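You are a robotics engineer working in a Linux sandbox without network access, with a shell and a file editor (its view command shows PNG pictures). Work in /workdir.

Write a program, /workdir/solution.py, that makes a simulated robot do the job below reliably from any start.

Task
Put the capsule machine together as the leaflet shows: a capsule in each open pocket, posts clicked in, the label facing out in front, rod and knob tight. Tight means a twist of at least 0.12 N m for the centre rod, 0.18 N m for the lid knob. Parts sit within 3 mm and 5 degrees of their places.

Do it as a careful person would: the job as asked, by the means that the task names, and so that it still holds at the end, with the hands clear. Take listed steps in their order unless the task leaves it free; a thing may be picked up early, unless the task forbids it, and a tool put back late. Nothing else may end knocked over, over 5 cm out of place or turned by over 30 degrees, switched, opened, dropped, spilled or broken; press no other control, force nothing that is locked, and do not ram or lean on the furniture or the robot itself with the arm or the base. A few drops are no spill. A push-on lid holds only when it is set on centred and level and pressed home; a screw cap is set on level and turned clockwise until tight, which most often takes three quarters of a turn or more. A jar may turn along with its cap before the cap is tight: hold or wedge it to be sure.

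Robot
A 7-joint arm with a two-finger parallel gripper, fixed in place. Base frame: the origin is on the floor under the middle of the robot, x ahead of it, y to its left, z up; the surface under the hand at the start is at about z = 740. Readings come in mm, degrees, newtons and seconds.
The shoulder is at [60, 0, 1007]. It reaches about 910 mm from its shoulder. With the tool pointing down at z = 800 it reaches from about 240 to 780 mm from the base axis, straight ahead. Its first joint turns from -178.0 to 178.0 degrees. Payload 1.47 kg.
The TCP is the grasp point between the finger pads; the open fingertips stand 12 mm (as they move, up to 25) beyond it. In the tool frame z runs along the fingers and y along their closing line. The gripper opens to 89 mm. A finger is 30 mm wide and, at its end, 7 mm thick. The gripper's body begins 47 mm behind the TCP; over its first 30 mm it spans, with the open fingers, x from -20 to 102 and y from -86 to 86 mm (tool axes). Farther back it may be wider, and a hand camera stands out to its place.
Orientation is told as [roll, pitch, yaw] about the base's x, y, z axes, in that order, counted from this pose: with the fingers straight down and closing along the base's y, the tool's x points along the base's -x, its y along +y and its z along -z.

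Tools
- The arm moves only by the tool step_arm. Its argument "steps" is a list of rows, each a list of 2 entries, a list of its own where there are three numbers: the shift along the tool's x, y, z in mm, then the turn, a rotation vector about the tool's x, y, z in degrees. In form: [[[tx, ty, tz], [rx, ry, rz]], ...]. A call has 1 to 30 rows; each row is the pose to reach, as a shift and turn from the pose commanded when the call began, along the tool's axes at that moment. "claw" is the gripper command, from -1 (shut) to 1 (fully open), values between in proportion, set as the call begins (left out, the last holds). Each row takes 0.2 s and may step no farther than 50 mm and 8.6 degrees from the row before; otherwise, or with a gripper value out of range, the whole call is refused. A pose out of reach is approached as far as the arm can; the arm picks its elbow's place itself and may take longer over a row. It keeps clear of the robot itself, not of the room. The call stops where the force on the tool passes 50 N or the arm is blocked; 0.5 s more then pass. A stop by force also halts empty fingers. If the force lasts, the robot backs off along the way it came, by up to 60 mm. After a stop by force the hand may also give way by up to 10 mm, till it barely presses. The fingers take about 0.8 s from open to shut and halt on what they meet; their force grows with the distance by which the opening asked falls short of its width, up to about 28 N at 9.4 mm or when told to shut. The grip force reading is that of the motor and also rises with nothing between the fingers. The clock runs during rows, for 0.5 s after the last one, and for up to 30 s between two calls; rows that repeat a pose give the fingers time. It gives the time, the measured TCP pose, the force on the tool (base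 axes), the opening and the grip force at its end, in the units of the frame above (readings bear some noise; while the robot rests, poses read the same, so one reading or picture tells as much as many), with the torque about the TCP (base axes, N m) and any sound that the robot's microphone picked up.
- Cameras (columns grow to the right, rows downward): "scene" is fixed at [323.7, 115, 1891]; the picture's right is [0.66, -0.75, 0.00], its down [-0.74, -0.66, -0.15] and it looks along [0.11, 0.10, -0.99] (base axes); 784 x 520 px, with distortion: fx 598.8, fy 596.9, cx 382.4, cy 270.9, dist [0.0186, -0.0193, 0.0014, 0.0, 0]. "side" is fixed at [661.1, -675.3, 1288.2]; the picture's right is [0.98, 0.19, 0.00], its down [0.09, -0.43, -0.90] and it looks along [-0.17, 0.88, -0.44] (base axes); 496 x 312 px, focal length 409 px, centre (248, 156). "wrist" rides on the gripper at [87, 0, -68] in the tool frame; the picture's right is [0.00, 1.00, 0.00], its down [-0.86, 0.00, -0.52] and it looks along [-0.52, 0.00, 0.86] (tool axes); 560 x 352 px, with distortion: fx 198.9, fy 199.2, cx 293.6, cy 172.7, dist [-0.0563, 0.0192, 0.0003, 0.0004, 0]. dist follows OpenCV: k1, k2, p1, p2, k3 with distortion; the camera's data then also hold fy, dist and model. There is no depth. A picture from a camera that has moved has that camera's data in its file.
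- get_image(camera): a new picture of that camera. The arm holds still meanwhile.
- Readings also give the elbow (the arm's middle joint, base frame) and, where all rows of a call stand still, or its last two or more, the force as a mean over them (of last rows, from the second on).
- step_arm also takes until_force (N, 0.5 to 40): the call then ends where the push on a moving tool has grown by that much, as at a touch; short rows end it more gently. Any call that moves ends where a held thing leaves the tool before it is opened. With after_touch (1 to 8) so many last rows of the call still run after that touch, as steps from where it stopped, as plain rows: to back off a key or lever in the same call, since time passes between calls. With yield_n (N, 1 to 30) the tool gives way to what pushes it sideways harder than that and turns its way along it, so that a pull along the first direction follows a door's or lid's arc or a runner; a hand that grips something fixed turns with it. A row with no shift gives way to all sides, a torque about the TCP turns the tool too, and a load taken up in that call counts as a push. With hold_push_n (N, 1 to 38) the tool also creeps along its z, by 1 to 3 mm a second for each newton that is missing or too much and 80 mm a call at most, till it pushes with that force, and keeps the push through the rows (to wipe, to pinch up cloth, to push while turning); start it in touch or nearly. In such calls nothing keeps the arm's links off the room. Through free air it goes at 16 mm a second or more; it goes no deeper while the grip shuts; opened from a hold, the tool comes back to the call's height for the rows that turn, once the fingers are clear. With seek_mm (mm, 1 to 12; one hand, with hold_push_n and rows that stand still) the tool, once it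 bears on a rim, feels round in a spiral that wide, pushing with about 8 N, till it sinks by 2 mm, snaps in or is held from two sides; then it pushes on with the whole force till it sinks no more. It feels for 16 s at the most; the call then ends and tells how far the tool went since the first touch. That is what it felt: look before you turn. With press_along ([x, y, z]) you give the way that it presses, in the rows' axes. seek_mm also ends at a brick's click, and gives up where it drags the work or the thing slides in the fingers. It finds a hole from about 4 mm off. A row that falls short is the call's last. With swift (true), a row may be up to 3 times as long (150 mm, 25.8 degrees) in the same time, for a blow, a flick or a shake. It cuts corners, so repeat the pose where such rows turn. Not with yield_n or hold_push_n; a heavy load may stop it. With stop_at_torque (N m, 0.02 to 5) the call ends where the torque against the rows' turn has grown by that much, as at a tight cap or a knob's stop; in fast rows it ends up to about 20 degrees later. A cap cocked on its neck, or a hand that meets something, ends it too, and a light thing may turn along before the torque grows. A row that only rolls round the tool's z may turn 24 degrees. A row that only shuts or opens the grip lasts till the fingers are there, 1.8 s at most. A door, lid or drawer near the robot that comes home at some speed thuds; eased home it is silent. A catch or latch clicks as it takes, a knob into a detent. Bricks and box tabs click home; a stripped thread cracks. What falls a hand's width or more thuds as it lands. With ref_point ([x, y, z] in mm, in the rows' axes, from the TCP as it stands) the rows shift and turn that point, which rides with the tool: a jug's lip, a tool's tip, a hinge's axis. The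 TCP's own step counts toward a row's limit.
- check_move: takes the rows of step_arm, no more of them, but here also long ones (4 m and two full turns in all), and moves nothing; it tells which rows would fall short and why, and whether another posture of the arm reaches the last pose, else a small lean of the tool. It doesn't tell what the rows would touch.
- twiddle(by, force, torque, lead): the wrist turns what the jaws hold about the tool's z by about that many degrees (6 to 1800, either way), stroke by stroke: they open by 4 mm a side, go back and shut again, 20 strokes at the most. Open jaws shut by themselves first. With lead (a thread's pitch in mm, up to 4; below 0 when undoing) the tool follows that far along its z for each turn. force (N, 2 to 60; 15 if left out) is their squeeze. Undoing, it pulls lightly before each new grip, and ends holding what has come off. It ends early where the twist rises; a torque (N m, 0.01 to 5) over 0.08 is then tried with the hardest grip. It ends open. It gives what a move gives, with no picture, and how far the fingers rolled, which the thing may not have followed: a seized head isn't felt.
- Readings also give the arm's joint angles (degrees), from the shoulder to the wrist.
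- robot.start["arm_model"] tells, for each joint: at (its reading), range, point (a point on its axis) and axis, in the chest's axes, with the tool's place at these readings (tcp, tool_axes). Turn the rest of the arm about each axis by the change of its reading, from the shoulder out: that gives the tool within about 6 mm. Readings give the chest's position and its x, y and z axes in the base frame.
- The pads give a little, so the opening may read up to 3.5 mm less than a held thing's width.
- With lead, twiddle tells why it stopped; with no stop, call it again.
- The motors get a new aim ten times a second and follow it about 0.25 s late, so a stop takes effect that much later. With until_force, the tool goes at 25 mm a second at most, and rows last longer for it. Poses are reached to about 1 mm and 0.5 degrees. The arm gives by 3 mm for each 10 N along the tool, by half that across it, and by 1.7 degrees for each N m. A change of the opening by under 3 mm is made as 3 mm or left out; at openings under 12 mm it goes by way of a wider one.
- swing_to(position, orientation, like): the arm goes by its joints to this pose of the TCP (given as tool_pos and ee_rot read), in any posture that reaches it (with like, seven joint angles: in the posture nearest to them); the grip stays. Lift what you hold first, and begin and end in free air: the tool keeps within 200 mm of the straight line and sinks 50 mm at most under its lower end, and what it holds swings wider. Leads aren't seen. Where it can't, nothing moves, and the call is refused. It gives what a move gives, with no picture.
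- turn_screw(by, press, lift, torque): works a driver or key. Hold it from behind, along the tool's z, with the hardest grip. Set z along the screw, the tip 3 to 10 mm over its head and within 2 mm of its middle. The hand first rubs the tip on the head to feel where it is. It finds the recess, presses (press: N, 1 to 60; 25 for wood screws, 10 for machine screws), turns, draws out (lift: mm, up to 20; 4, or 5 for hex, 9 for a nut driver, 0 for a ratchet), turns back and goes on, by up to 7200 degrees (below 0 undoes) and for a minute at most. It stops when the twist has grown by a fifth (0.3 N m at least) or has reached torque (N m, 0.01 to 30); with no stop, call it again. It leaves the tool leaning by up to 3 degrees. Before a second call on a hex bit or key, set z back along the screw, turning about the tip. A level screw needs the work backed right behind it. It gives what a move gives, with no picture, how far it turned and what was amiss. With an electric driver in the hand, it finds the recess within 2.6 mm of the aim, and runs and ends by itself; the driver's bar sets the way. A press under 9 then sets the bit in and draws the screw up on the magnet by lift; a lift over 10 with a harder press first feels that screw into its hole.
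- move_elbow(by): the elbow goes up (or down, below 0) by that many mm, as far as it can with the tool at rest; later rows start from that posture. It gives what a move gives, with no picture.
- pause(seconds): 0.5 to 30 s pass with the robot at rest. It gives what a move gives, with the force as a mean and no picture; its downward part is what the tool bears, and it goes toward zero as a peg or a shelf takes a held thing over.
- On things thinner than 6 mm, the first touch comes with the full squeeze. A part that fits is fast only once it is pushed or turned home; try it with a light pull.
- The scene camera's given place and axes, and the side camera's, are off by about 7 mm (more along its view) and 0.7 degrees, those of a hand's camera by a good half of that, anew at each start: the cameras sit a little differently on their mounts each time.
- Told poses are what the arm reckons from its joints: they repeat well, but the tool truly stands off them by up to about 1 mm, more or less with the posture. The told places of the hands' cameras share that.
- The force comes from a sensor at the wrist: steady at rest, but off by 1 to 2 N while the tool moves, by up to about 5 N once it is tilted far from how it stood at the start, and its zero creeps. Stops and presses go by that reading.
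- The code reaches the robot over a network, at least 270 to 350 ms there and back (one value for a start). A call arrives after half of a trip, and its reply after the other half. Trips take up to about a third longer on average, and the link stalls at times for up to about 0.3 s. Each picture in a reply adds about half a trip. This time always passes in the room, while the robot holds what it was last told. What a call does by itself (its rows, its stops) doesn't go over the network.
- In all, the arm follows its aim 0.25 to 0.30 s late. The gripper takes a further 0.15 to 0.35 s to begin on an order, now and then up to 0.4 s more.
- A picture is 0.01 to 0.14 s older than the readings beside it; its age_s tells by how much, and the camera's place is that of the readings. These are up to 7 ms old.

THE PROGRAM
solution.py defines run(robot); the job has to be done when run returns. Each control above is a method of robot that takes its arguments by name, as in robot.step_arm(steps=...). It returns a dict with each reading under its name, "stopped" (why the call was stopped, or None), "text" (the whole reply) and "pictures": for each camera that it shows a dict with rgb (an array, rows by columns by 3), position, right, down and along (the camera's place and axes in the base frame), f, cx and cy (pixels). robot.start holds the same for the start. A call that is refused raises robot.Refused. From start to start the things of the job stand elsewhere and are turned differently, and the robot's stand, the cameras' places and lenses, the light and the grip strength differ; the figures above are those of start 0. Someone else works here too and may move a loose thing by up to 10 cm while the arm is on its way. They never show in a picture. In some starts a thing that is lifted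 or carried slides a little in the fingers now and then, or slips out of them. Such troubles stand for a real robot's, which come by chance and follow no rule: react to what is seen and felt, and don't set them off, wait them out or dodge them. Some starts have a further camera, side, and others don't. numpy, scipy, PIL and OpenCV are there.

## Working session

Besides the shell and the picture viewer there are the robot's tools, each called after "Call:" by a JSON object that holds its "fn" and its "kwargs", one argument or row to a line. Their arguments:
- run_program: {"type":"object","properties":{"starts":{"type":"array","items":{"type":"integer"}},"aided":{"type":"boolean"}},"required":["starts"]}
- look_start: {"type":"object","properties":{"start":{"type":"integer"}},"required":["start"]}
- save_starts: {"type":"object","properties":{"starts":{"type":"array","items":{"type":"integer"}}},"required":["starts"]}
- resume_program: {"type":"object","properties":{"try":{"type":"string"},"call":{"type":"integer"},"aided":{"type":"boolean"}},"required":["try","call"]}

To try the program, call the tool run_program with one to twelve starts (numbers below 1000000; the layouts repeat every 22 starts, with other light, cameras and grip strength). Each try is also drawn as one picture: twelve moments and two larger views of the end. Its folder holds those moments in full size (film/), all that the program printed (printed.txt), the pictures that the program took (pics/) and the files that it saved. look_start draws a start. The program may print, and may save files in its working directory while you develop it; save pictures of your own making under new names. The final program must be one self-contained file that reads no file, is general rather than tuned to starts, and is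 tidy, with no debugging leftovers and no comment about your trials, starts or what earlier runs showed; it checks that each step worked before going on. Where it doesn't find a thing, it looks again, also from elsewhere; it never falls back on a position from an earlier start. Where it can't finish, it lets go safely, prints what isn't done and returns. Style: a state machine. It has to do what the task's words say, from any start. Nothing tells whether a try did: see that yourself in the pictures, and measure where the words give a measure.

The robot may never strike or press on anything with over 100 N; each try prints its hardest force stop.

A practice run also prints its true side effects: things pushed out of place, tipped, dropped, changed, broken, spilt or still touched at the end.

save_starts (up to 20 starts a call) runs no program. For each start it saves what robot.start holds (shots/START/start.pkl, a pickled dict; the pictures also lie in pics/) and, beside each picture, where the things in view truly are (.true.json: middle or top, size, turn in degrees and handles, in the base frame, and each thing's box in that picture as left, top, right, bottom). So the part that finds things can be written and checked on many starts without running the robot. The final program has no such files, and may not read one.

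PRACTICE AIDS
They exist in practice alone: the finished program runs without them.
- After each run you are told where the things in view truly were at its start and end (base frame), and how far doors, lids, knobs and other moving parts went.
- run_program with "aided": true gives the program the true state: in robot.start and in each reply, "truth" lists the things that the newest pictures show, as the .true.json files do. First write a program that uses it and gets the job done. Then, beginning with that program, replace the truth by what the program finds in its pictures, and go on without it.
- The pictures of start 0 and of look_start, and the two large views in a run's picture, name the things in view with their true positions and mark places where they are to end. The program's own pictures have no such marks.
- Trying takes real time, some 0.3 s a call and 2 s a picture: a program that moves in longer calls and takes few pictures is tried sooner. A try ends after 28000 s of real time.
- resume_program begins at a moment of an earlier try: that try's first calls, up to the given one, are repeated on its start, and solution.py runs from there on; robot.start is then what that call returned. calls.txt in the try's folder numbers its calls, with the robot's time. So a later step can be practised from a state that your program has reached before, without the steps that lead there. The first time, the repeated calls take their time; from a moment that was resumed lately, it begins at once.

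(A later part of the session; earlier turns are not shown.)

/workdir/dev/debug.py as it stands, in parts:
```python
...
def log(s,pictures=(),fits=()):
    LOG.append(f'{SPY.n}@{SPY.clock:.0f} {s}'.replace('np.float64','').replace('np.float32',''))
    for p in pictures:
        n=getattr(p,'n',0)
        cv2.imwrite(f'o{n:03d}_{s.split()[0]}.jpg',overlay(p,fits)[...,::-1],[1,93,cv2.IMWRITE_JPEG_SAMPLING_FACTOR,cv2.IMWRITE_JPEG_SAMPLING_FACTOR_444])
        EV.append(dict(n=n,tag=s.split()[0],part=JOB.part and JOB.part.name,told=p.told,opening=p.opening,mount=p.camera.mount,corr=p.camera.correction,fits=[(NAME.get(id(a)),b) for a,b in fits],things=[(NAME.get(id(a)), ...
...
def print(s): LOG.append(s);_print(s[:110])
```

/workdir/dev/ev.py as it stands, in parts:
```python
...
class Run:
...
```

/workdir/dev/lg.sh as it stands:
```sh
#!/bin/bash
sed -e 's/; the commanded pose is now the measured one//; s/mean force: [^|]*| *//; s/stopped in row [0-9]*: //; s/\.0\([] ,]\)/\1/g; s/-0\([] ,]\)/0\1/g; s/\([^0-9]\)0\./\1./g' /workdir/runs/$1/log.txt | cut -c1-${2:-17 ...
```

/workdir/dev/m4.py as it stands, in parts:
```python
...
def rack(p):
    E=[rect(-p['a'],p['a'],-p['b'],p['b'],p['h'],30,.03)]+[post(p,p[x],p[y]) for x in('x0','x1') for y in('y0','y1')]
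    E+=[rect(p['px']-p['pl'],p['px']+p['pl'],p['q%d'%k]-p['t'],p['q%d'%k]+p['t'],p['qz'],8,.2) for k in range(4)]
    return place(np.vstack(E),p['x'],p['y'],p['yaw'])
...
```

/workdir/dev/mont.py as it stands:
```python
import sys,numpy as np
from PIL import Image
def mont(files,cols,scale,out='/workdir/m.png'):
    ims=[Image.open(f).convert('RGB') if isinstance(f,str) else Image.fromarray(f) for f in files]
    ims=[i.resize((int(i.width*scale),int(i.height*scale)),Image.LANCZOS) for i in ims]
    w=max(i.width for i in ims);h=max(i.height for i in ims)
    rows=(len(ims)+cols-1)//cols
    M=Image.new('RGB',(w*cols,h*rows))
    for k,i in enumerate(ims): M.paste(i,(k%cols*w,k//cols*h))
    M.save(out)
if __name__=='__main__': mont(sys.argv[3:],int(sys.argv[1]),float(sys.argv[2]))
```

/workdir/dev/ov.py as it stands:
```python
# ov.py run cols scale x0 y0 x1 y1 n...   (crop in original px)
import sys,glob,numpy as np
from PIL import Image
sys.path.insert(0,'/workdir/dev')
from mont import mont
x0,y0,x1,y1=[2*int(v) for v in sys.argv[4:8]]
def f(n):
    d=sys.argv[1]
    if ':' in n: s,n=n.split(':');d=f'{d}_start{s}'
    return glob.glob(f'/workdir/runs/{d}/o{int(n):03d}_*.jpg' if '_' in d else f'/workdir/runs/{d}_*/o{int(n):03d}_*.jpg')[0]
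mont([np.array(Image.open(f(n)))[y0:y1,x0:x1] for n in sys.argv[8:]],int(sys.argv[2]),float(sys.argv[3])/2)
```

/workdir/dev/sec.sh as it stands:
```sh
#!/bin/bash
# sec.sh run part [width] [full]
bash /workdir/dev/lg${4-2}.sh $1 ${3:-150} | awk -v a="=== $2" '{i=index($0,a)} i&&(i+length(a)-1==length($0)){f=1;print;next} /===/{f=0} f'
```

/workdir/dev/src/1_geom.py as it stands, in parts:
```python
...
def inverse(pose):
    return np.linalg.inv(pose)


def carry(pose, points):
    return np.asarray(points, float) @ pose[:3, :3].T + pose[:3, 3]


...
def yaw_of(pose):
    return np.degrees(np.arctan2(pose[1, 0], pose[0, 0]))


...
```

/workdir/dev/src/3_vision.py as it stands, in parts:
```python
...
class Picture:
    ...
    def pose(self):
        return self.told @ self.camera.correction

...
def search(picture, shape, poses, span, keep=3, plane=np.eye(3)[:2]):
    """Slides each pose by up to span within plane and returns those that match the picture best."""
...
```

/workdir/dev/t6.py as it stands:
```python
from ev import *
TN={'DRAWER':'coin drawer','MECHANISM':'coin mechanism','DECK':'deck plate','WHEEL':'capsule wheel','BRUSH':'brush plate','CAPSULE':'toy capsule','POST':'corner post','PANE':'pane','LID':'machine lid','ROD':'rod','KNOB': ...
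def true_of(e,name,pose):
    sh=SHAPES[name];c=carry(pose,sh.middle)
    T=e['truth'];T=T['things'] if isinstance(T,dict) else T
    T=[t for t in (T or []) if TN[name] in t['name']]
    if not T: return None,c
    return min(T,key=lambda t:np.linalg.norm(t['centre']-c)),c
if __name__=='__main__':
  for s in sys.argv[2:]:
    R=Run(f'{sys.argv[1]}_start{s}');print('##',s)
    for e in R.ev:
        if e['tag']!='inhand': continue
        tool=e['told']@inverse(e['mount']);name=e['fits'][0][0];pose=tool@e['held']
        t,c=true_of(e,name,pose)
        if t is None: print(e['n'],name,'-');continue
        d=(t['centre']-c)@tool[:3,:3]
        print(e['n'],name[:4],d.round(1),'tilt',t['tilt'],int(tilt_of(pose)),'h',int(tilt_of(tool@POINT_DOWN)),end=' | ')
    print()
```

View /workdir/m.png

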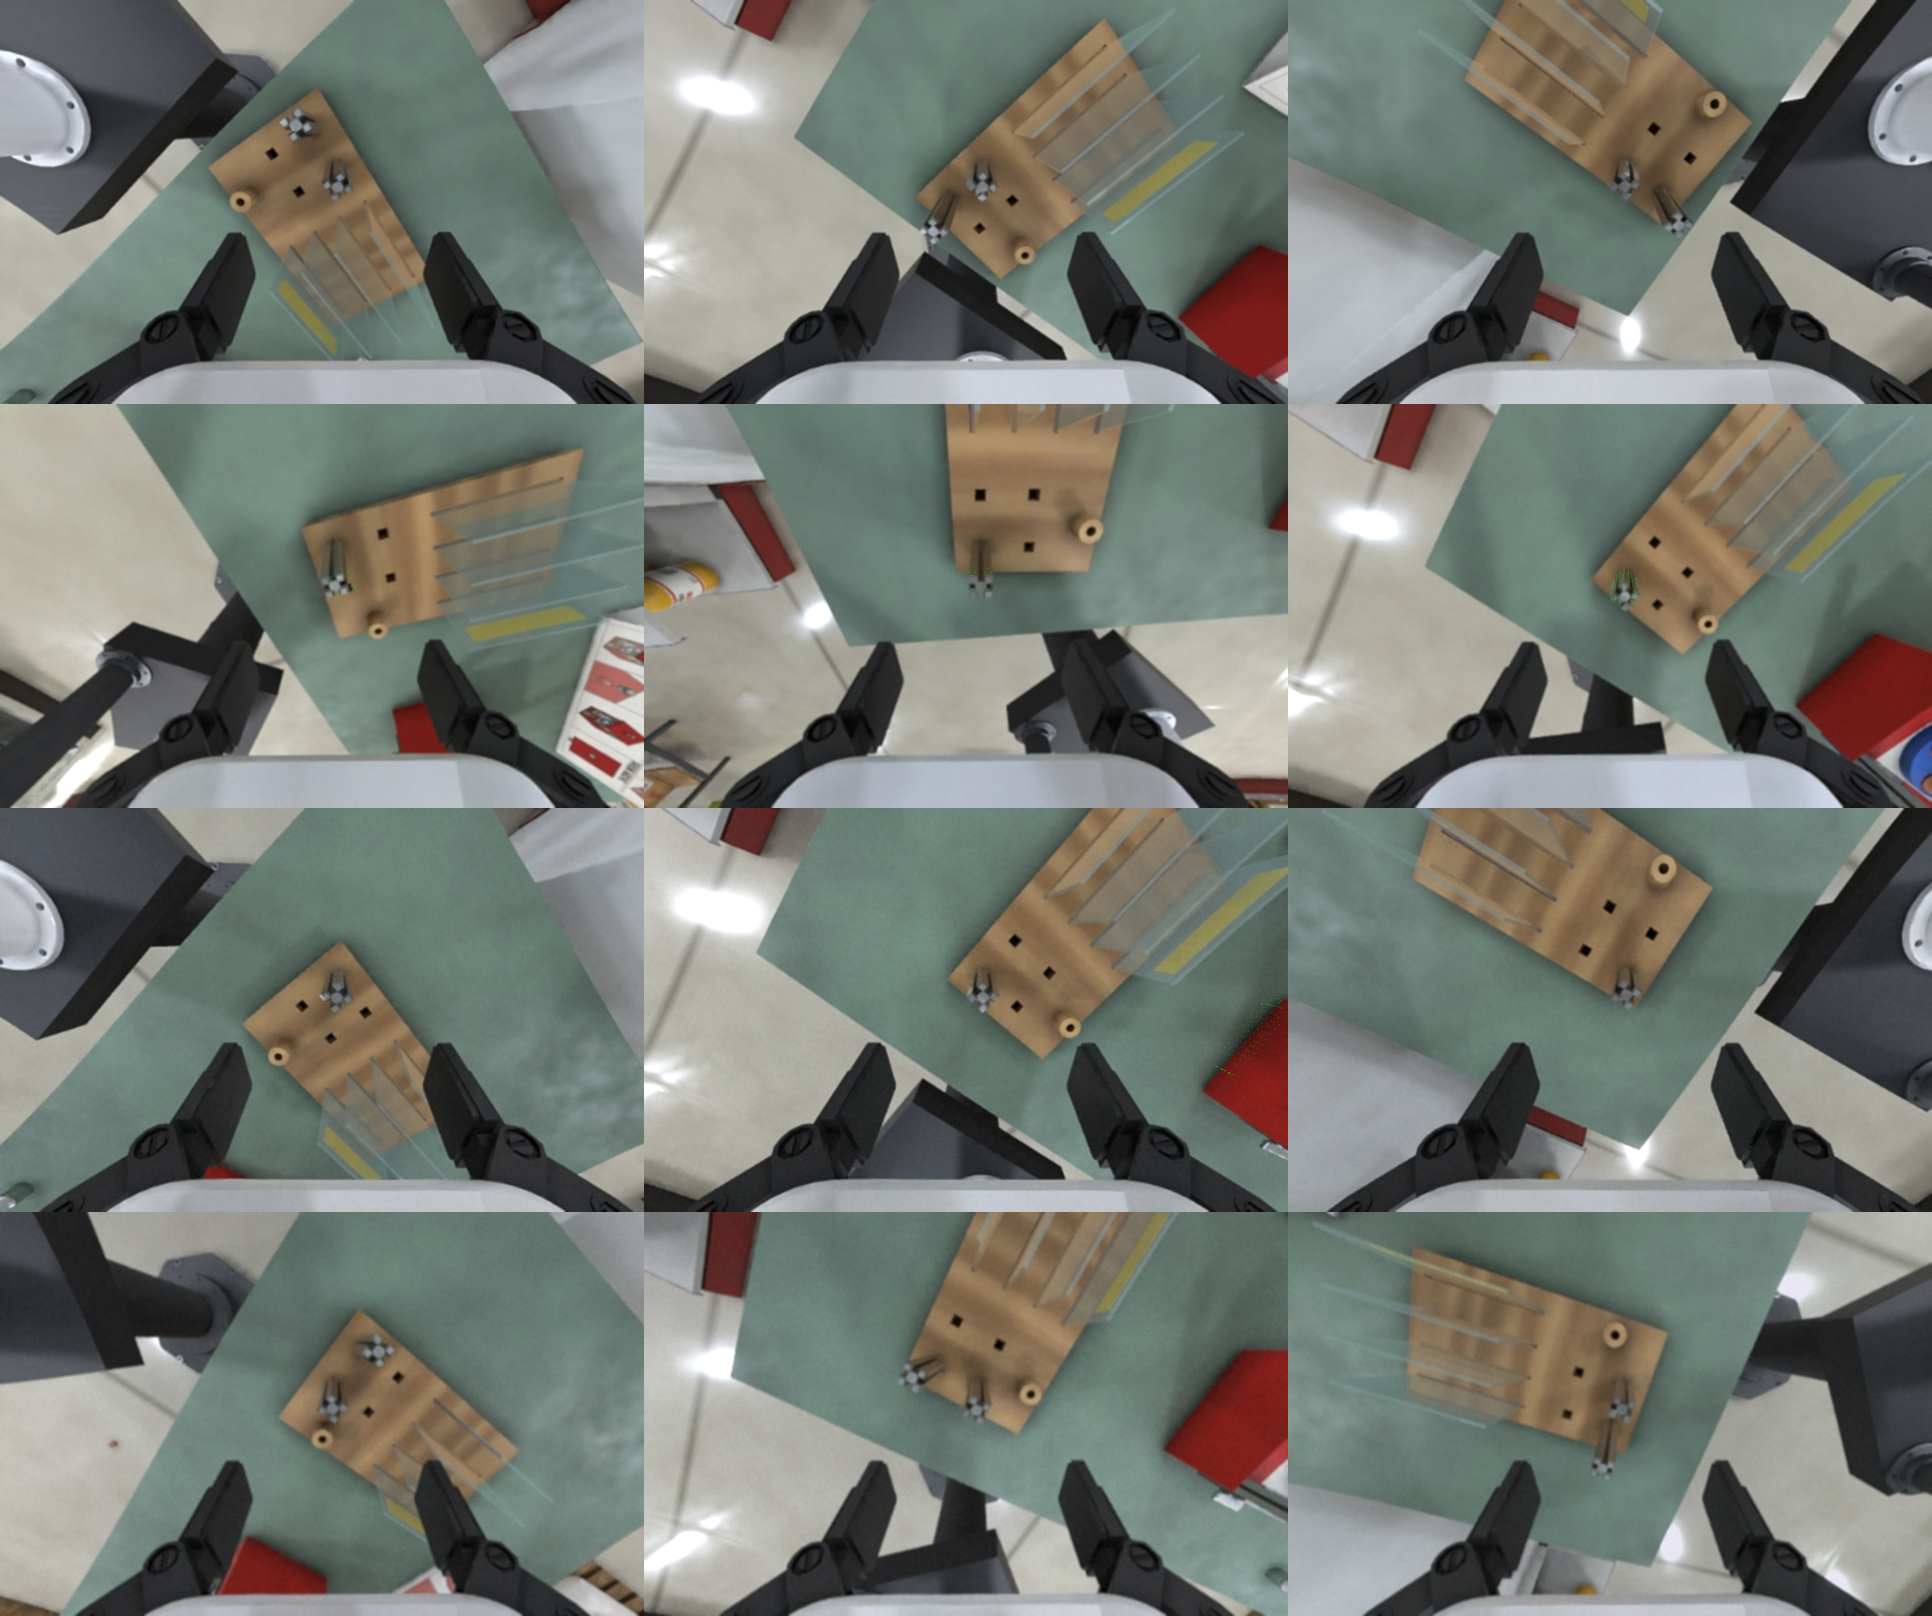

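```bash
cd /workdir && (bash dev/sec.sh 020_start39 "plain pane 3" 120; bash dev/sec.sh 020_start41 "front pane" 120;  bash dev/sec.sh 020_start41 "plain pane 2" 120 | head -9; bash dev/sec.sh 020_start42 "front pane" 120| head -14; bash dev/sec.sh 020_start42 "plain pane 1" 120| head -5;  bash dev/sec.sh 020_start43 "front pane" 120; bash dev/sec.sh 020_start43 "plain pane 1" 120 | head -7; bash dev/sec.sh 020_start55 "front pane" 120; bash dev/sec.sh 020_start55 "plain pane 3" 120 | head -12) | grep -v "what looked"
```

```text
424@999 === plain pane 3
430@1009 close q .84 change [.1 -2.3 -.1 / -2.6 0 -.1] at [591.6 288.1 748 / -5 0 -178.6]
434@1017 grip w 2.9 F [-.1, .4, .1] miss [-.1 -.7 -.5]
439@1026 inhand q -.00 [0 0 0 / 0 0 0] slid q -.18 [0 0 -12 / 0 0 0] w 2.9
442@1037 sunk [1.4 .3 19.7 / .1 .2 .2] F [-4.9, .4, 1]
445@1041 sunk [1.1 -.3 19.6 / -.2 .3 .1] F [-3.9, 1.1, .7]
   ...(13) 478@1088 sunk [-.1 -1.7 19.9 / -.3 -.4 -.1] F [-1.6, 1.3, .1]
plain pane 3: it does not go in
480@1090 inhand q -.00 [0 0 0 / 0 0 0] slid q -.05 [0 0 6 / 0 0 0] w 2.9
483@1100 sunk [1.5 .5 19.4 / -.1 0 0] F [-1.3, .6, -.2]
486@1104 sunk [2.9 .4 19.2 / 0 .1 -.1] F [-.2, .6, .3]
   ...(25) 555@1202 sunk [-2 -7.5 20.2 / -1 -.9 -.7] F [-1.8, 3.4, -.5]
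plain pane 3: it does not go in
558@1210   ! step_arm the held thing left the tool
plain pane 3: it slipped out of the fingers
573@1236 search .56 [595.1 162.4 846.6 / -163.5 -2.2 -178.5]
573@1236 confirm .53 [595.2 134.8 751.8 / 16.2 0 -178.6]
577@1259 close q .44 change [-.1 -1 0 / -.7 .1 0] at [595.2 133.9 752.1 / -16.9 .1 1.4]
plain pane 3: the fingers shut to 6 mm instead of 3 mm
596@1296 search .53 [300.7 117 797.5 / 85.6 -61.9 6.2]
605@1330 confirm .23 [303.6 115.4 796.6 / -88.7 59.6 -179.1]
617@1353 search .66 [253.5 5.2 838.5 / 169.3 .5 90.7]
631@1395 confirm .35 [268 -.6 740.7 / 9.1 2.6 -89.7]
643@1418 search .56 [221.8 168.6 826.2 / 149.8 -.4 89.6]
653@1456 confirm .35 [269.7 173.7 744 / 31.8 0 -90]
653@1456 SKIPPED plain pane 3
561@1461 === front pane
566@1469 close q .76 change [.5 -.6 0 / 0 0 -.1] at [383 589.9 748 / 1.5 0 44.5]
570@1478 grip w 2.9 F [-2.4, 1.7, .9] miss [-.3  1.2  .3]
575@1487 inhand q -.00 [0 0 0 / 0 0 0] slid q -.09 [0 0 1.2 / 0 0 0] w 2.9
578@1499 sunk [-.4 .2 .1 / .2 .1 0] F [-.6, .6, 1.1]
582@1504 placed q .67 [1.1 -3.9 0 / 0 0 .2]
front pane: it does not show in its place
595@1526 placed q .72 [.9 .2 0 / 0 0 -.1]
615@1570 === plain pane 2
621@1584 close q .86 change [.5 1.3 .1 / -.1 0 0] at [325.4 648.5 748 / -5.8 0 -135.5]
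626@1595 grip w 3.2 F [.7, -.8, 1.1] miss [-.6 -.4  .3]
plain pane 2: it slipped out of the fingers
629@1601   ! step_arm heard: thud
643@1625 search .54 [562.2 558.5 785.5 / 84.5 45 28.9]
653@1654 confirm .28 [556.9 560.5 793 / 89.6 46.5 35]
666@1677 search .46 [493.4 663.4 790.2 / -84.4 -50.8 -151]
499@1204 === front pane
503@1209 close q .80 change [0 1.2 0 / 1.1 0 -.2] at [562 121.5 748 / 1.9 0 .4]
507@1218 grip w 3.2 F [.1, 1.8, .3] miss [ .4  1.  -.1]
508@1220   ! step_arm the held thing left the tool
front pane: it slipped out of the fingers
523@1247 search .29 [681.6 -99 795 / 69.1 -64.1 -155.9]
front pane: it does not show anywhere
535@1279 search .80 [568 89.7 751.1 / -13.8 -.1 .3]
535@1279 confirm .83 [561.2 113.3 847.2 / 166 -.2 .3]
535@1279 slide 10 hindrance 50 to [589 49.1 847.2 / 166 -.2 .3]
540@1304 slid ((10.413670763295677), (.10000000000000778)) F [-.2, -.9, -.1]
front pane: it was slid to where it can be gripped
554@1329 search .51 [567.9 91.9 742.9 / -13 -3.2 -.7]
560@1356 confirm .59 [566.8 113.1 844.1 / 167.8 -5.7 -.2]
635@1556 === plain pane 1
639@1562 close q .85 change [-.5 -.5 0 / -.6 0 0] at [562 160.6 748 / -4.2 0 -179.7]
plain pane 1: the fingers ran into something
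657@1596 search .56 [569.5 134.3 846.6 / 158.3 -1.2 .4]
657@1596 confirm .58 [573.3 98.9 753.9 / -20.9 -.5 .4]
477@1179 === front pane
483@1190 close q .84 change [.1 -1.3 .1 / -.7 0 -.3] at [550.7 136.3 748 / 3.2 0 -2.7]
487@1198 grip w 2.8 F [.2, -.3, -.8] miss [-.4  .4 -. ]
front pane: it slipped out of the fingers
503@1226 search .55 [557.1 102.9 753.6 / -13.9 -7 -2.4]
503@1226 confirm .68 [554.5 98.9 750.1 / -15.8 -3.2 -2]
507@1247 close q .48 change [.9 -3.2 1.2 / -1.9 2.9 .2] at [555.2 96.2 752.2 / -17.7 -.3 -2.6]
front pane: the fingers ran into something
526@1280 search .61 [588.9 115.9 822.7 / 51.7 83.7 -131.5]
526@1280 confirm .44 [586.1 118.2 818.8 / -57.5 -84.2 54.5]
539@1316 search .72 [549 111 744 / 8.2 3.6 177.7]
539@1316 confirm .54 [556.8 111.2 745.8 / -8 -2.7 -2.5]
543@1337 close q .72 change [5.4 -3.2 2.8 / -1.8 1.8 0] at [561.9 108.2 749.4 / -9.8 -1 -2.7]
547@1345 grip w 3.7 F [.2, -.1, -.3] miss [-.4 -.4  .7]
552@1356 inhand q -.00 [0 0 0 / 0 0 0] slid q -.18 [0 0 -12 / 0 0 0] w 2.8
554@1360 sunk [.5 .6 103.7 / .1 0 .1] F [.6, -1.1, -.6]
556@1364 sunk [2.3 .1 103.2 / .1 .1 .1] F [0, -.7, -.1]
   ...(25) 603@1443 sunk [-4.9 -.1 101.8 / -.3 0 -.2] F [-.4, -1, -.6]
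front pane: it does not go in
605@1444 inhand q -.00 [0 0 0 / 0 0 0] slid q -.05 [0 0 6 / 0 0 0] w 2.8
607@1449 sunk [-.3 .4 101.8 / .2 -.2 .1] F [0, -1.3, -.6]
609@1452 sunk [2.2 .3 101.3 / .3 .1 .2] F [-.2, -1.3, -.4]
   ...(25) 655@1531 sunk [-6.2 1.1 100.5 / .2 .1 .3] F [-.2, -.9, -.2]
front pane: it does not go in
659@1540 inhand q -.00 [0 0 0 / 0 0 0] slid q -.04 [0 0 3.6 / 0 0 0] w 2.8
662@1545 sunk [1.1 .6 19.1 / .1 -.2 .1] F [.2, -.6, .2]
665@1550 sunk [3.5 1.2 18.8 / .4 -.3 0] F [-.3, -1.4, .9]
   ...(25) 734@1676 sunk [-6.4 .8 17.9 / -.1 -.1 0] F [-.4, -1.2, .5]
front pane: it does not go in
736@1677 inhand q -.00 [0 0 0 / 0 0 0] slid q -.06 [0 0 12 / 0 0 0] w 2.8
739@1683 sunk [2 .4 17.9 / .2 -.3 0] F [.2, -1.1, .4]
742@1689 sunk [3.4 -.4 17.9 / -.1 -.2 0] F [0, -1.2, .6]
   ...(25) 811@1814 sunk [-6 1.5 17.6 / .4 -.1 -.4] F [.1, -1.1, 0]
front pane: it does not go in
815@1822 inhand q -.00 [0 0 0 / 0 0 0] slid q -.05 [0 0 8.4 / 0 0 0] w 2.8
817@1828 sunk [-1.4 -.4 2.3 / -.1 .1 .2] F [-.2, -1, .3]
front pane: it was put down for a new grip
820@1833 SKIPPED front pane
820@1833 === plain pane 1
824@1840 close q .81 change [1 .8 0 / 6.4 0 -.3] at [551 178.9 748 / -.6 0 176.7]
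plain pane 1: the fingers ran into something
842@1871 search .77 [534 493.8 744.4 / 90.2 -1 -2.8]
848@1899 confirm .96 [529.4 395.5 743.4 / -89.4 -.3 -2.7]
plain pane 1: there is no way to grip it
861@1923 search .97 [529.2 395.7 743.3 / -89.6 -.4 -2.7]
356@873 === front pane
361@880 close q .90 change [.1 1.9 0 / 4.9 0 0] at [311.9 572.8 748 / 4.9 0 59.9]
366@895 grip w 2.8 F [.3, -1.1, .2] miss [-.7 -.6  .1]
369@898 inhand q -.00 [0 0 0 / 0 0 0] slid q -.11 [0 0 -3.6 / 0 0 0] w 2.8
371@902 sunk [.6 0 13.3 / 0 -.3 -.2] F [0, -.2, .2]
373@906 sunk [3.7 -.1 13.6 / 0 -.2 .1] F [-.2, -.2, .1]
   ...(4) 377@914 sunk [-2.5 .3 -.2 / 0 .1 .1] F [-.2, -.3, -.1]
front pane: it was put down for a new grip
392@940 search .51 [321.1 564.7 844.7 / 161.7 5.3 59.8]
392@940 confirm .56 [346.9 548.6 752.6 / 18 -3.2 -119.6]
404@978 search .61 [341.5 556.7 751.2 / 12.9 0 -119.9]
404@978 confirm .88 [341.5 556.5 751.3 / 13 -.1 -119.9]
408@1001 close q .74 change [.2 -2.7 -.7 / -1.4 -.2 -.1] at [339.3 557.5 749.9 / 11.6 -.3 -120]
412@1010 grip w 4.4 F [-1, -1.2, 1.8] miss [ .4 -.3  .3]
417@1018 inhand q -.00 [0 0 0 / 0 0 0] slid q -.10 [0 0 2.4 / 0 0 0] w 2.8
420@1030 sunk [.2 .8 .9 / .2 -.1 -.3] F [.3, -.8, .5]
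424@1035 placed q .96 [-.9 .8 0 / 0 0 .1]
468@1128 === plain pane 3
474@1138 close q .40 change [.7 1.2 .1 / -1.5 0 -.2] at [215.6 625.5 748 / -4.3 0 -120.3]
plain pane 3: it is not where it was seen
486@1160 search .58 [290.4 600.9 763.9 / -88.9 2.9 149.9]
492@1187 confirm .55 [291.4 603.3 764.7 / 88.7 -3.3 -29.7]
505@1212 search .54 [-30.3 814.6 824.4 / 163.6 81.4 115.4]
513@1237 confirm .19 [30.5 752.3 811.6 / -17.4 79.8 119.3]
525@1258 search .62 [212.3 466.2 765 / -89.1 -3 -30.4]
531@1282 confirm .55 [261.6 551.8 765.1 / 90 -3.2 -30]
plain pane 3: there is no way to grip it
```

```bash
cd /workdir && python3 dev/ov.py 020 3 1.5 70 0 490 300 39:439 39:571 39:573 41:641 41:643 42:521 42:523 43:501 43:503 55:390 55:472 55:474 2>&1 | tail -1
```

```text
(no output)
```

View /workdir/m.png

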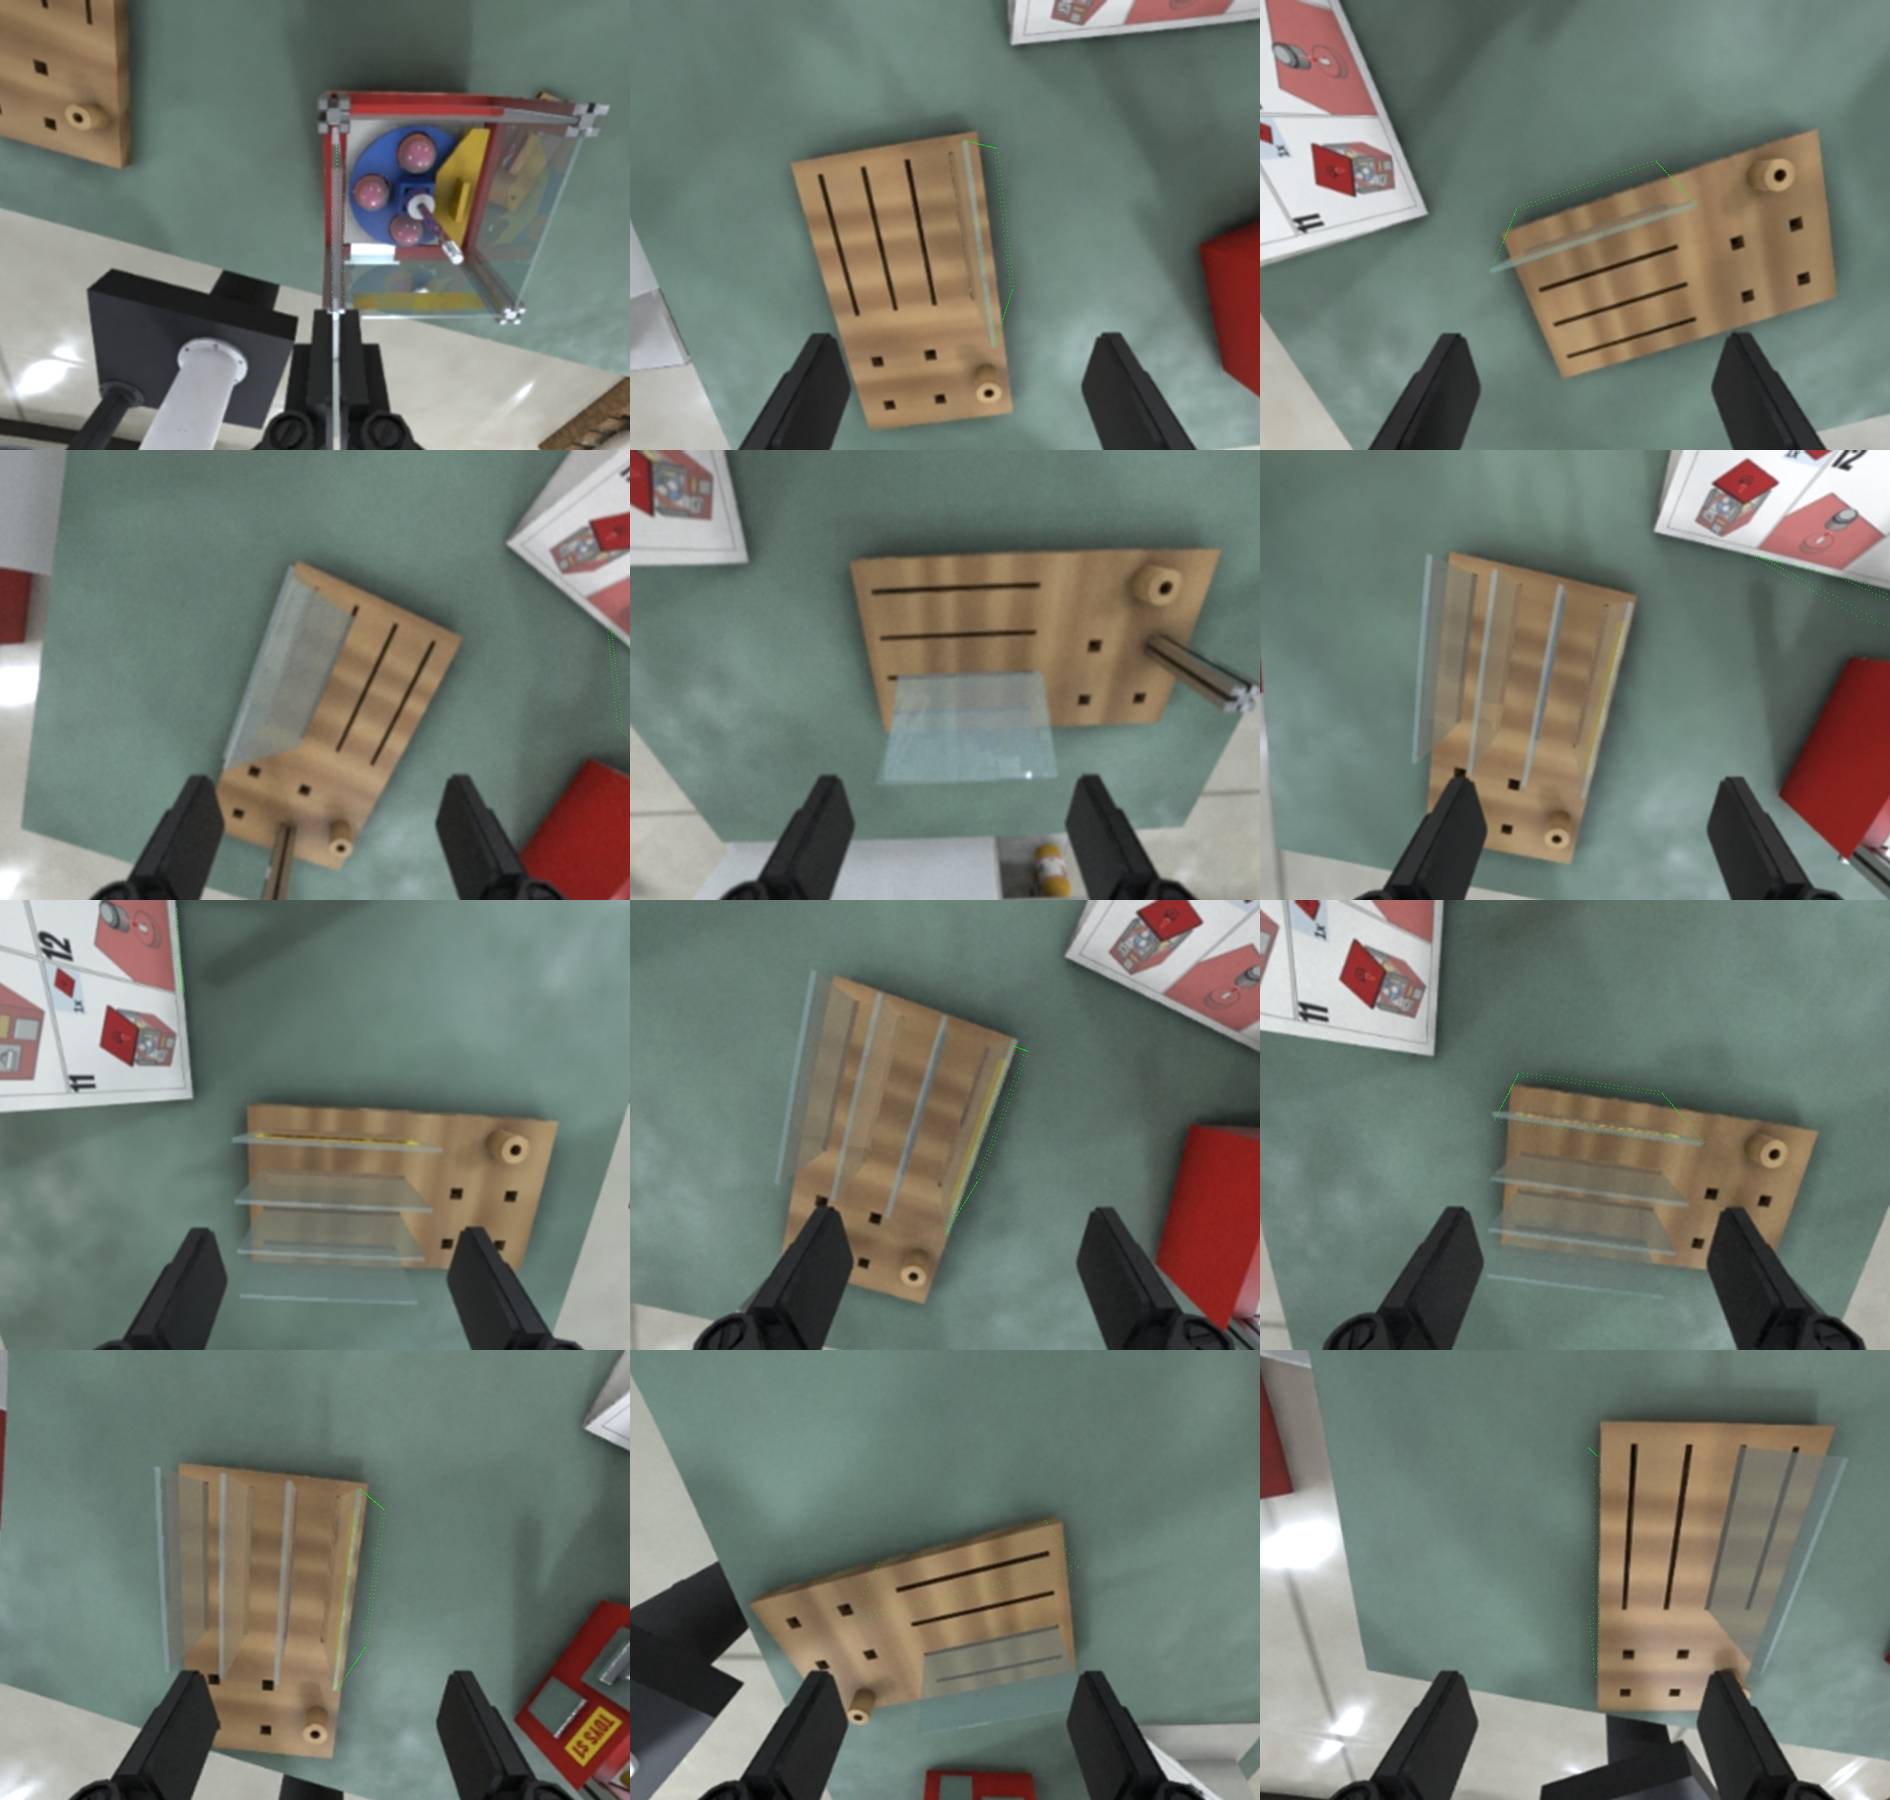

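```bash
cd /workdir/dev && cat > a.py <<'E'
from t6 import *
for s,ns in ((39,(430,439,480,573)),(41,(621,643)),(42,(503,523,639)),(43,(483,503,552,659)),(55,(361,392,474))):
    r=Run(f'020_start{s}')
    for n in ns:
        e=r.e(n);rack=[p for a,p in e['things'] if a=='RACK'][0]
        T=e['truth'];T=T['things'] if isinstance(T,dict) else T
        if n==430: print([t for t in T if 'pane' in t['name']][0])
        print(s,n,e['tag'],' | '.join(f"{t['name'][0]} {carry(inverse(rack),t['centre']).round(1)} y{(t['yaw']-yaw_of(rack)+90)%180-90:.0f} t{t['tilt']}" for t in T if 'pane' in t['name'] and np.linalg.norm(t['centre']-rack[:3,3])<220))
        if e['tag']=='inhand':
            tool=e['told']@inverse(e['mount']);pose=tool@e['held'];t,c=true_of(e,'PANE',pose);print('   inhand',((t['centre']-c)@pose[:3,:3]).round(1),t['tilt'])
E
python3 a.py
```

```text
{'name': 'plain pane', 'centre': [593.0, 283.0, 797.0], 'size': [132.0, 3.0, 99.0], 'yaw': 1.0, 'tilt': 4, 'foot_top_z': [748.0, 847.0]}
39 430 close p [63.2 53.  57. ] y-0 t4
39 439 inhand 
   inhand [ -1.1   0.6 -20.1] 0
39 480 inhand 
   inhand [ -0.8  -0.3 -19.5] 1
39 573 confirm p [ 62.4 -61.9  57. ] y-0 t7
41 621 close p [62.1 53.3 57. ] y-1 t4 | p [62.4 15.1 57. ] y-1 t4
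41 643 search p [63.1 61.8 57. ] y0 t7 | p [55.5 41.2 64. ] y-1 t28
42 503 close p [61.5 53.1 57. ] y-1 t4 | p [62.2 15.  57. ] y-1 t4 | p [ 61.8 -23.   57. ] y-1 t4 | f [ 61.5 -60.9  57. ] y-1 t4
42 523 search p [61.5 53.2 57. ] y-0 t4 | p [62.2 15.1 57. ] y-0 t4 | p [ 62.  -22.8  57. ] y-0 t4 | f [ 61.7 -62.8  57. ] y-0 t7
42 639 close p [62.4 52.2 57. ] y-0 t5 | p [62.2 14.2 57. ] y-0 t5 | p [ 62.  -23.8  57. ] y-0 t5 | f [ 62.8 -52.8  57. ] y-0 t7
43 483 close p [63.1 53.  57. ] y-0 t4 | p [62.9 14.9 57. ] y-0 t4 | p [ 62.6 -23.1  57. ] y-0 t4 | f [ 62.4 -61.2  57. ] y-0 t4
43 503 confirm p [63.2 53.5 57. ] y-0 t4 | p [63.2 15.4 57. ] y-0 t4 | p [ 63.1 -22.6  57. ] y-0 t4 | f [ 64.1 -61.6  57. ] y-0 t7
43 552 inhand p [61.8 28.8 57. ] y-1 t4 | p [60.7 -8.3 57. ] y-1 t2 | p [ 60.5 -45.3  57. ] y-1 t1
   inhand [-10.7  -0.8  -4.2] 1
43 659 inhand p [61.8 28.8 57. ] y-1 t4 | p [60.7 -8.3 57. ] y-1 t2 | p [ 60.5 -45.3  57. ] y-1 t1 | f [ 51.2 -59.8  81. ] y-0 t2
   inhand [-11.8  -0.9  -2.9] 2
55 361 close p [63.6 53.  57. ] y0 t4 | p [63.7 14.9 57. ] y0 t4 | p [ 62.5 -22.8  57. ] y0 t4 | f [ 62.7 -60.9  57. ] y0 t4
55 392 confirm p [62.3 52.8 57. ] y-0 t5 | p [62.3 14.7 57. ] y-0 t5 | p [ 62.3 -23.3  57. ] y-0 t5 | f [ 61.9 -62.8  57. ] y-0 t7
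55 474 close p [ 61.9 -63.   57. ] y0 t7
```

```bash
cd /workdir && (bash dev/sec.sh 020_start41 "capsule 2" 130 | head -6; bash dev/sec.sh 020_start36 "lid knob" 130 | head -24; bash dev/lg.sh 020_start42 130 | awk '/=== deck/{exit} 1' | grep -i "mech\|search\|confirm\|close"; bash dev/sec.sh 020_start44 "deck plate" 130;  bash dev/sec.sh 020_start42 "centre rod" 130 | head -14;  bash dev/sec.sh 020_start57 "lid knob" 130 | head -14) | grep -v "what looked\|was slid"; grep -h -B2 "left the tool" runs/020_start41/trace.txt | head -3 | cut -c1-200
```

```text
135@268 === capsule 2
138@272 close q .86 change [.9 .1 0 / 0 0 0] at [716.9 -63 740 / 0 0 180]
142@282 grip w 29.2 F [-.3, 0, .4] miss [ .1 -.2  .3]
144@286   ! step_arm heard: thud | the held thing left the tool
capsule 2: it slipped out of the fingers
145@287   ! step_arm heard: thud
904@2036 === lid knob
907@2043 close q .97 change [-.1 -.3 0 / 0 0 0] at [301 -449.2 740 / 0 0 120]
911@2052 grip w 27.9 F [-.7, -.3, -.3] miss [-.1  .   .4]
913@2056   ! step_arm the held thing left the tool
lid knob: it slipped out of the fingers
930@2084 search .88 [359.2 -472.9 762.3 / 177 6.9 138.5]
936@2111 confirm .82 [359.1 -473 762.7 / 178.3 -3 138.8]
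940@2119 close q .75 change [0 -.2 1.1 / -1.3 1.8 0] at [359.3 -472.8 761.6 / -179.6 1.2 -41.3]
940@2119 slide 10 hindrance 10 to [290.1 -483.8 761.6 / -179.6 1.2 -41.3]
946@2137 slid ((1.9541130489609915), (.4123105133080032)) F [.3, -.3, 4.8]
962@2165 search .90 [292.2 -484.6 761.9 / 177.3 -.4 -41.2]
962@2165 confirm .91 [292.2 -484.6 761.9 / 176.6 -.9 -41.2]
966@2175 close q .81 change [.3 0 -.3 / 2.3 1.2 0] at [292.4 -484.4 762.2 / -179.4 1.8 33.9]
966@2175 slide 10 hindrance 10 to [358.4 -461.1 762.2 / -179.4 1.8 33.9]
972@2194 slid ((1.4922197302102707), (.3317413324360805)) F [-1.7, -.8, 4.4]
989@2222 search .88 [357.2 -462.1 762.6 / -176.3 .2 33.8]
989@2222 confirm .90 [357.2 -462.1 762.6 / -175.4 -.3 33.7]
993@2233 close q .80 change [0 0 .3 / -2.9 2.7 -.1] at [357.2 -462.1 762.3 / -179.6 .5 -14.7]
993@2233 slide 10 hindrance 10 to [307.7 -511.7 762.3 / -179.6 .5 -14.7]
999@2251 slid ((1.1562321973706047), (.3162277298936311)) F [-.4, -.4, 3.6]
1015@2276 search .87 [310.1 -509.8 762.5 / -179.3 2.2 -14.7]
14@29 stock coin mechanism [336.4 -273.2 740 / 0 0 -51.1] q [(.33), (.3), (.28)]
16@39 close q .94 change [.3 .8 0 / 0 0 -.4] at [430.6 -402 740 / 0 0 -179.3]
32@75 === coin mechanism
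38@84 search .40 [566.1 -33.9 820 / -163.5 45.3 -91.4]
44@109 confirm .28 [565.1 -42.1 817.5 / -161.3 42.3 -89.6]
50@120 search .36 [927.7 240.3 740 / 0 0 31.9]
56@138 confirm .02 [936.1 237.7 740 / 0 0 32.1]
62@148 search .41 [538 -57 798.7 / -149.3 3.8 -15.1]
68@173 confirm .23 [531.9 -50.4 797 / -151.8 7.1 -20.7]
74@183 search .51 [335.3 -272.1 740 / 0 0 -51]
81@210 confirm .93 [316.2 -289.2 740 / 0 0 128.8]
83@216 close q .95 change [.3 .1 0 / 0 0 -.2] at [315.9 -289.1 740 / 0 0 128.6]
52@115 === deck plate
55@121 close q 1.00 change [-.9 .2 0 / 0 0 0] at [431 445.1 740 / 0 0 127.1]
59@129 grip w 20.1 F [.1, 0, .6] miss [ .4  .  -.1]
64@139 inhand q .98 [.1 -.1 .4 / 0 0 .1] slid q .91 [.1 -.1 .4 / 0 0 .1] w 20.1
66@145 sunk [-.1 .5 5.6 / -.2 0 -.1] F [.4, .1, .9]
68@148 sunk [1.2 -.5 6.4 / 0 -.3 -.1] F [-.1, -.4, .4]
   ...(13) 90@183 sunk [-.7 1.8 5.5 / .6 -.1 .1] F [.2, -.2, 0]
deck plate: it does not go in
92@184 inhand q 1.00 [.1 -.1 .5 / -.1 -.1 0] slid q .97 [.1 -.1 .5 / 0 0 .1] w 20.1
94@189 sunk [-.8 -.7 5.8 / -.5 .2 -.5] F [-.1, .1, .7]
96@193 sunk [1.1 .3 6.2 / .2 -.1 0] F [.4, .1, .1]
   ...(5) 102@203 sunk [-.1 .9 .5 / .3 .1 0] F [.2, -.4, .5]
106@208 placed q .99 [-.5 1.1 0 / 0 0 -.1]
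232@524 === centre rod
236@531 close q .89 change [0 -.3 0 / 0 0 0] at [411.6 122.5 748 / 0 0 -164.4]
240@540 grip w 7.2 F [-.3, -.1, -.5] miss [-.3 -.4  .6]
245@549 inhand q .29 [.1 -.2 .1 / 0 0 0] slid q .54 [.1 .1 3 / 0 0 0] w 7.2
248@559 sunk [.1 -.2 11.4 / 0 0 .1] F [-.5, .2, 0]
251@564 sunk [-.7 -1.4 11.5 / -.4 .4 .3] F [2.1, 1.3, -.4]
   ...(13) 284@625 sunk [2.4 -1 11 / -.3 -.5 -.1] F [-5, 3.1, 1]
centre rod: it does not go in
288@629 inhand q .44 [0 -.1 0 / 0 0 0] slid q .70 [0 -.1 -11.5 / 0 0 0] w 7.2
291@638 sunk [-1.7 .4 36.3 / -.1 .4 .1] F [0, -.6, -.2]
293@643 sunk [2.7 -.6 6.1 / -.1 -.6 -.3] F [-.2, 0, -.3]
294@703 twiddle 982.9 fingers rolled: 900 | strokes: 7
295@764 twiddle 979.6 fingers rolled: 900 | strokes: 7
296@804   ! twiddle fingers rolled: 394 | strokes: 5 | stopped: the twist at the wrist rose to the torque asked for
474@1147 === lid knob
477@1155 close q .85 change [.2 .1 0 / 0 0 0] at [298.6 -298 740 / 0 0 135]
481@1164 grip w 28.1 F [.1, .1, 1.1] miss [-.5 -.2  .1]
486@1173 inhand q .69 [.3 -.1 .3 / 0 0 0] slid q .68 [0 -.2 .7 / 0 0 0] w 28.1
488@1178 sunk [-.8 .2 12.5 / .1 .1 .1] F [-.1, .7, 1.4]
490@1181 sunk [1.2 -.9 11.4 / .1 .2 .1] F [-.1, .8, .4]
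   ...(13) 512@1218 sunk [-2.2 1.3 12.3 / 0 .1 .1] F [-.2, .6, 1.2]
lid knob: it does not go in
514@1219 inhand q .70 [.4 -.1 .4 / 0 0 0] slid q .64 [0 -.2 .8 / 0 -.9 0] w 28.1
516@1224 sunk [.1 -.3 12.1 / .1 -.1 .1] F [-.1, .6, 1.3]
518@1227 sunk [1.1 .1 11.9 / .1 -.1 .1] F [-.1, .7, .9]
   ...(9) 532@1252 sunk [1.7 -1.4 4 / .1 -.1 .1] F [.1, .6, 1.4]
533@1316 twiddle 988.3 fingers rolled: 900 | strokes: 7
534@1346   ! twiddle fingers rolled: 233 | strokes: 4 | stopped: the twist at the wrist rose to the torque asked for
142 step_arm {'steps': (1, [[-0.0, -0.0, 0.0], [0.0, 0.0, -0.0]]), 'claw': -1.0} -> t 281.8 [716.8, -63.2, 778.5] [0.2, 0.1, 179.9] F [-0.3, 0.0, 0.4] M [-0.01, -0.07, -0.01] w 29.2 q [-4.5, 49.8, -1.
143 step_arm {'steps': (3, [[-0.0, -0.0, -25.0], [0.0, 0.0, -0.0]])} -> t 283.3 [716.9, -63.2, 803.4] [0.2, 0.1, 179.9] F [-0.4, -0.1, -0.1] M [0.02, -0.08, -0.02] w 29.2 q [-4.5, 47.6, -1.4, 74.3, 1.
144 step_arm {'steps': (5, [[-0.0, -0.0, -150.0], [0.0, 0.0, -0.0]])} -> t 285.7 [717.1, -62.6, 953.8] [0.2, 0.1, 179.9] F [-0.1, 0.0, 0.2] M [0.0, -0.02, -0.03] w 0.0 q [-4.6, 41.2, -1.5, 60.4, 0.8, 
```

```bash
cd /workdir/dev && cat > slips.py <<'E'
import glob,re,sys,numpy as np
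for d in sorted(sum([glob.glob(f'/workdir/runs/{a}_*') for a in sys.argv[1:]],[])):
    L=open(d+'/log.txt').read().split('\n');T={int(l.split()[0]):l for l in open(d+'/trace.txt')}
    pos=lambda n:np.array(eval(re.search(r'-> t \S+ (\[.*?\])',T[n]).group(1)))
    for i,l in enumerate(L):
        if ' grip w' in l: g=int(l.split('@')[0])
        if 'slipped out' in l:
            n=int(L[i-1].split('@')[0]);dp=pos(n)-pos(g)
            nxt=next((x for x in L[i:] if ' confirm ' in x or '===' in x),'')
            print(d[-11:],l.split(':')[0],'up %.0f away %.0f'%(dp[2],np.hypot(*dp[:2])),' '.join(nxt.split()[1:]))
E
python3 slips.py 015 020
```

```text
015_start11 post 1 up 150 away 0 === post 2
015_start11 plain pane 1 up 162 away 6 === plain pane 2
015_start15 post 4 up 133 away 319 === front pane
/015_start8 front pane up 26 away 1 === plain pane 1
020_start36 post 3 up 148 away 1 confirm 0.32 [656.0 -140.0 748.7 / -87.6 -0.1 9.6]
020_start36 lid up 132 away 12 confirm 0.97 [604.7 -546.3 740.0 / 0.0 0.0 84.7]
020_start36 lid knob up 145 away 1 confirm 0.82 [359.1 -473.0 762.7 / 178.3 -3.0 138.8]
020_start39 deck plate up 34 away 1 confirm 1.00 [608.2 56.0 740.0 / 0.0 0.0 -92.0]
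020_start39 plain pane 3 up 29 away 106 confirm 0.53 [595.2 134.8 751.8 / 16.2 -0.0 -178.6]
020_start41 capsule 2 up 175 away 1 confirm 0.05 [681.5 243.8 776.0 / 166.7 -59.0 153.0]
020_start41 post 3 up 155 away 305 confirm 0.92 [468.0 510.6 740.0 / 0.0 0.0 -45.2]
020_start41 post 3 up 151 away 0 confirm 0.91 [447.7 492.5 749.3 / -89.9 3.5 90.7]
020_start41 plain pane 2 up 248 away 1 confirm 0.28 [556.9 560.5 793.0 / 89.6 46.5 35.0]
020_start42 capsule 1 up 32 away 0 confirm 0.88 [510.1 -494.8 740.0 / 0.0 0.0 0.0]
020_start42 post 3 up 159 away 98 confirm 0.97 [482.6 194.6 762.1 / 0.0 0.0 -180.0]
020_start42 post 4 up 136 away 312 confirm 0.94 [580.9 43.8 739.8 / 0.0 0.0 -91.3]
020_start42 front pane up 25 away 2 confirm 0.83 [561.2 113.3 847.2 / 166.0 -0.2 0.3]
020_start43 capsule 3 up 119 away 1 confirm 0.90 [379.7 -424.4 740.0 / 0.0 0.0 0.0]
020_start43 post 4 up 26 away 0 confirm 0.26 [485.2 -92.8 759.0 / 94.9 1.2 107.3]
020_start43 front pane up 26 away 0 confirm 0.68 [554.5 98.9 750.1 / -15.8 -3.2 -2.0]
```

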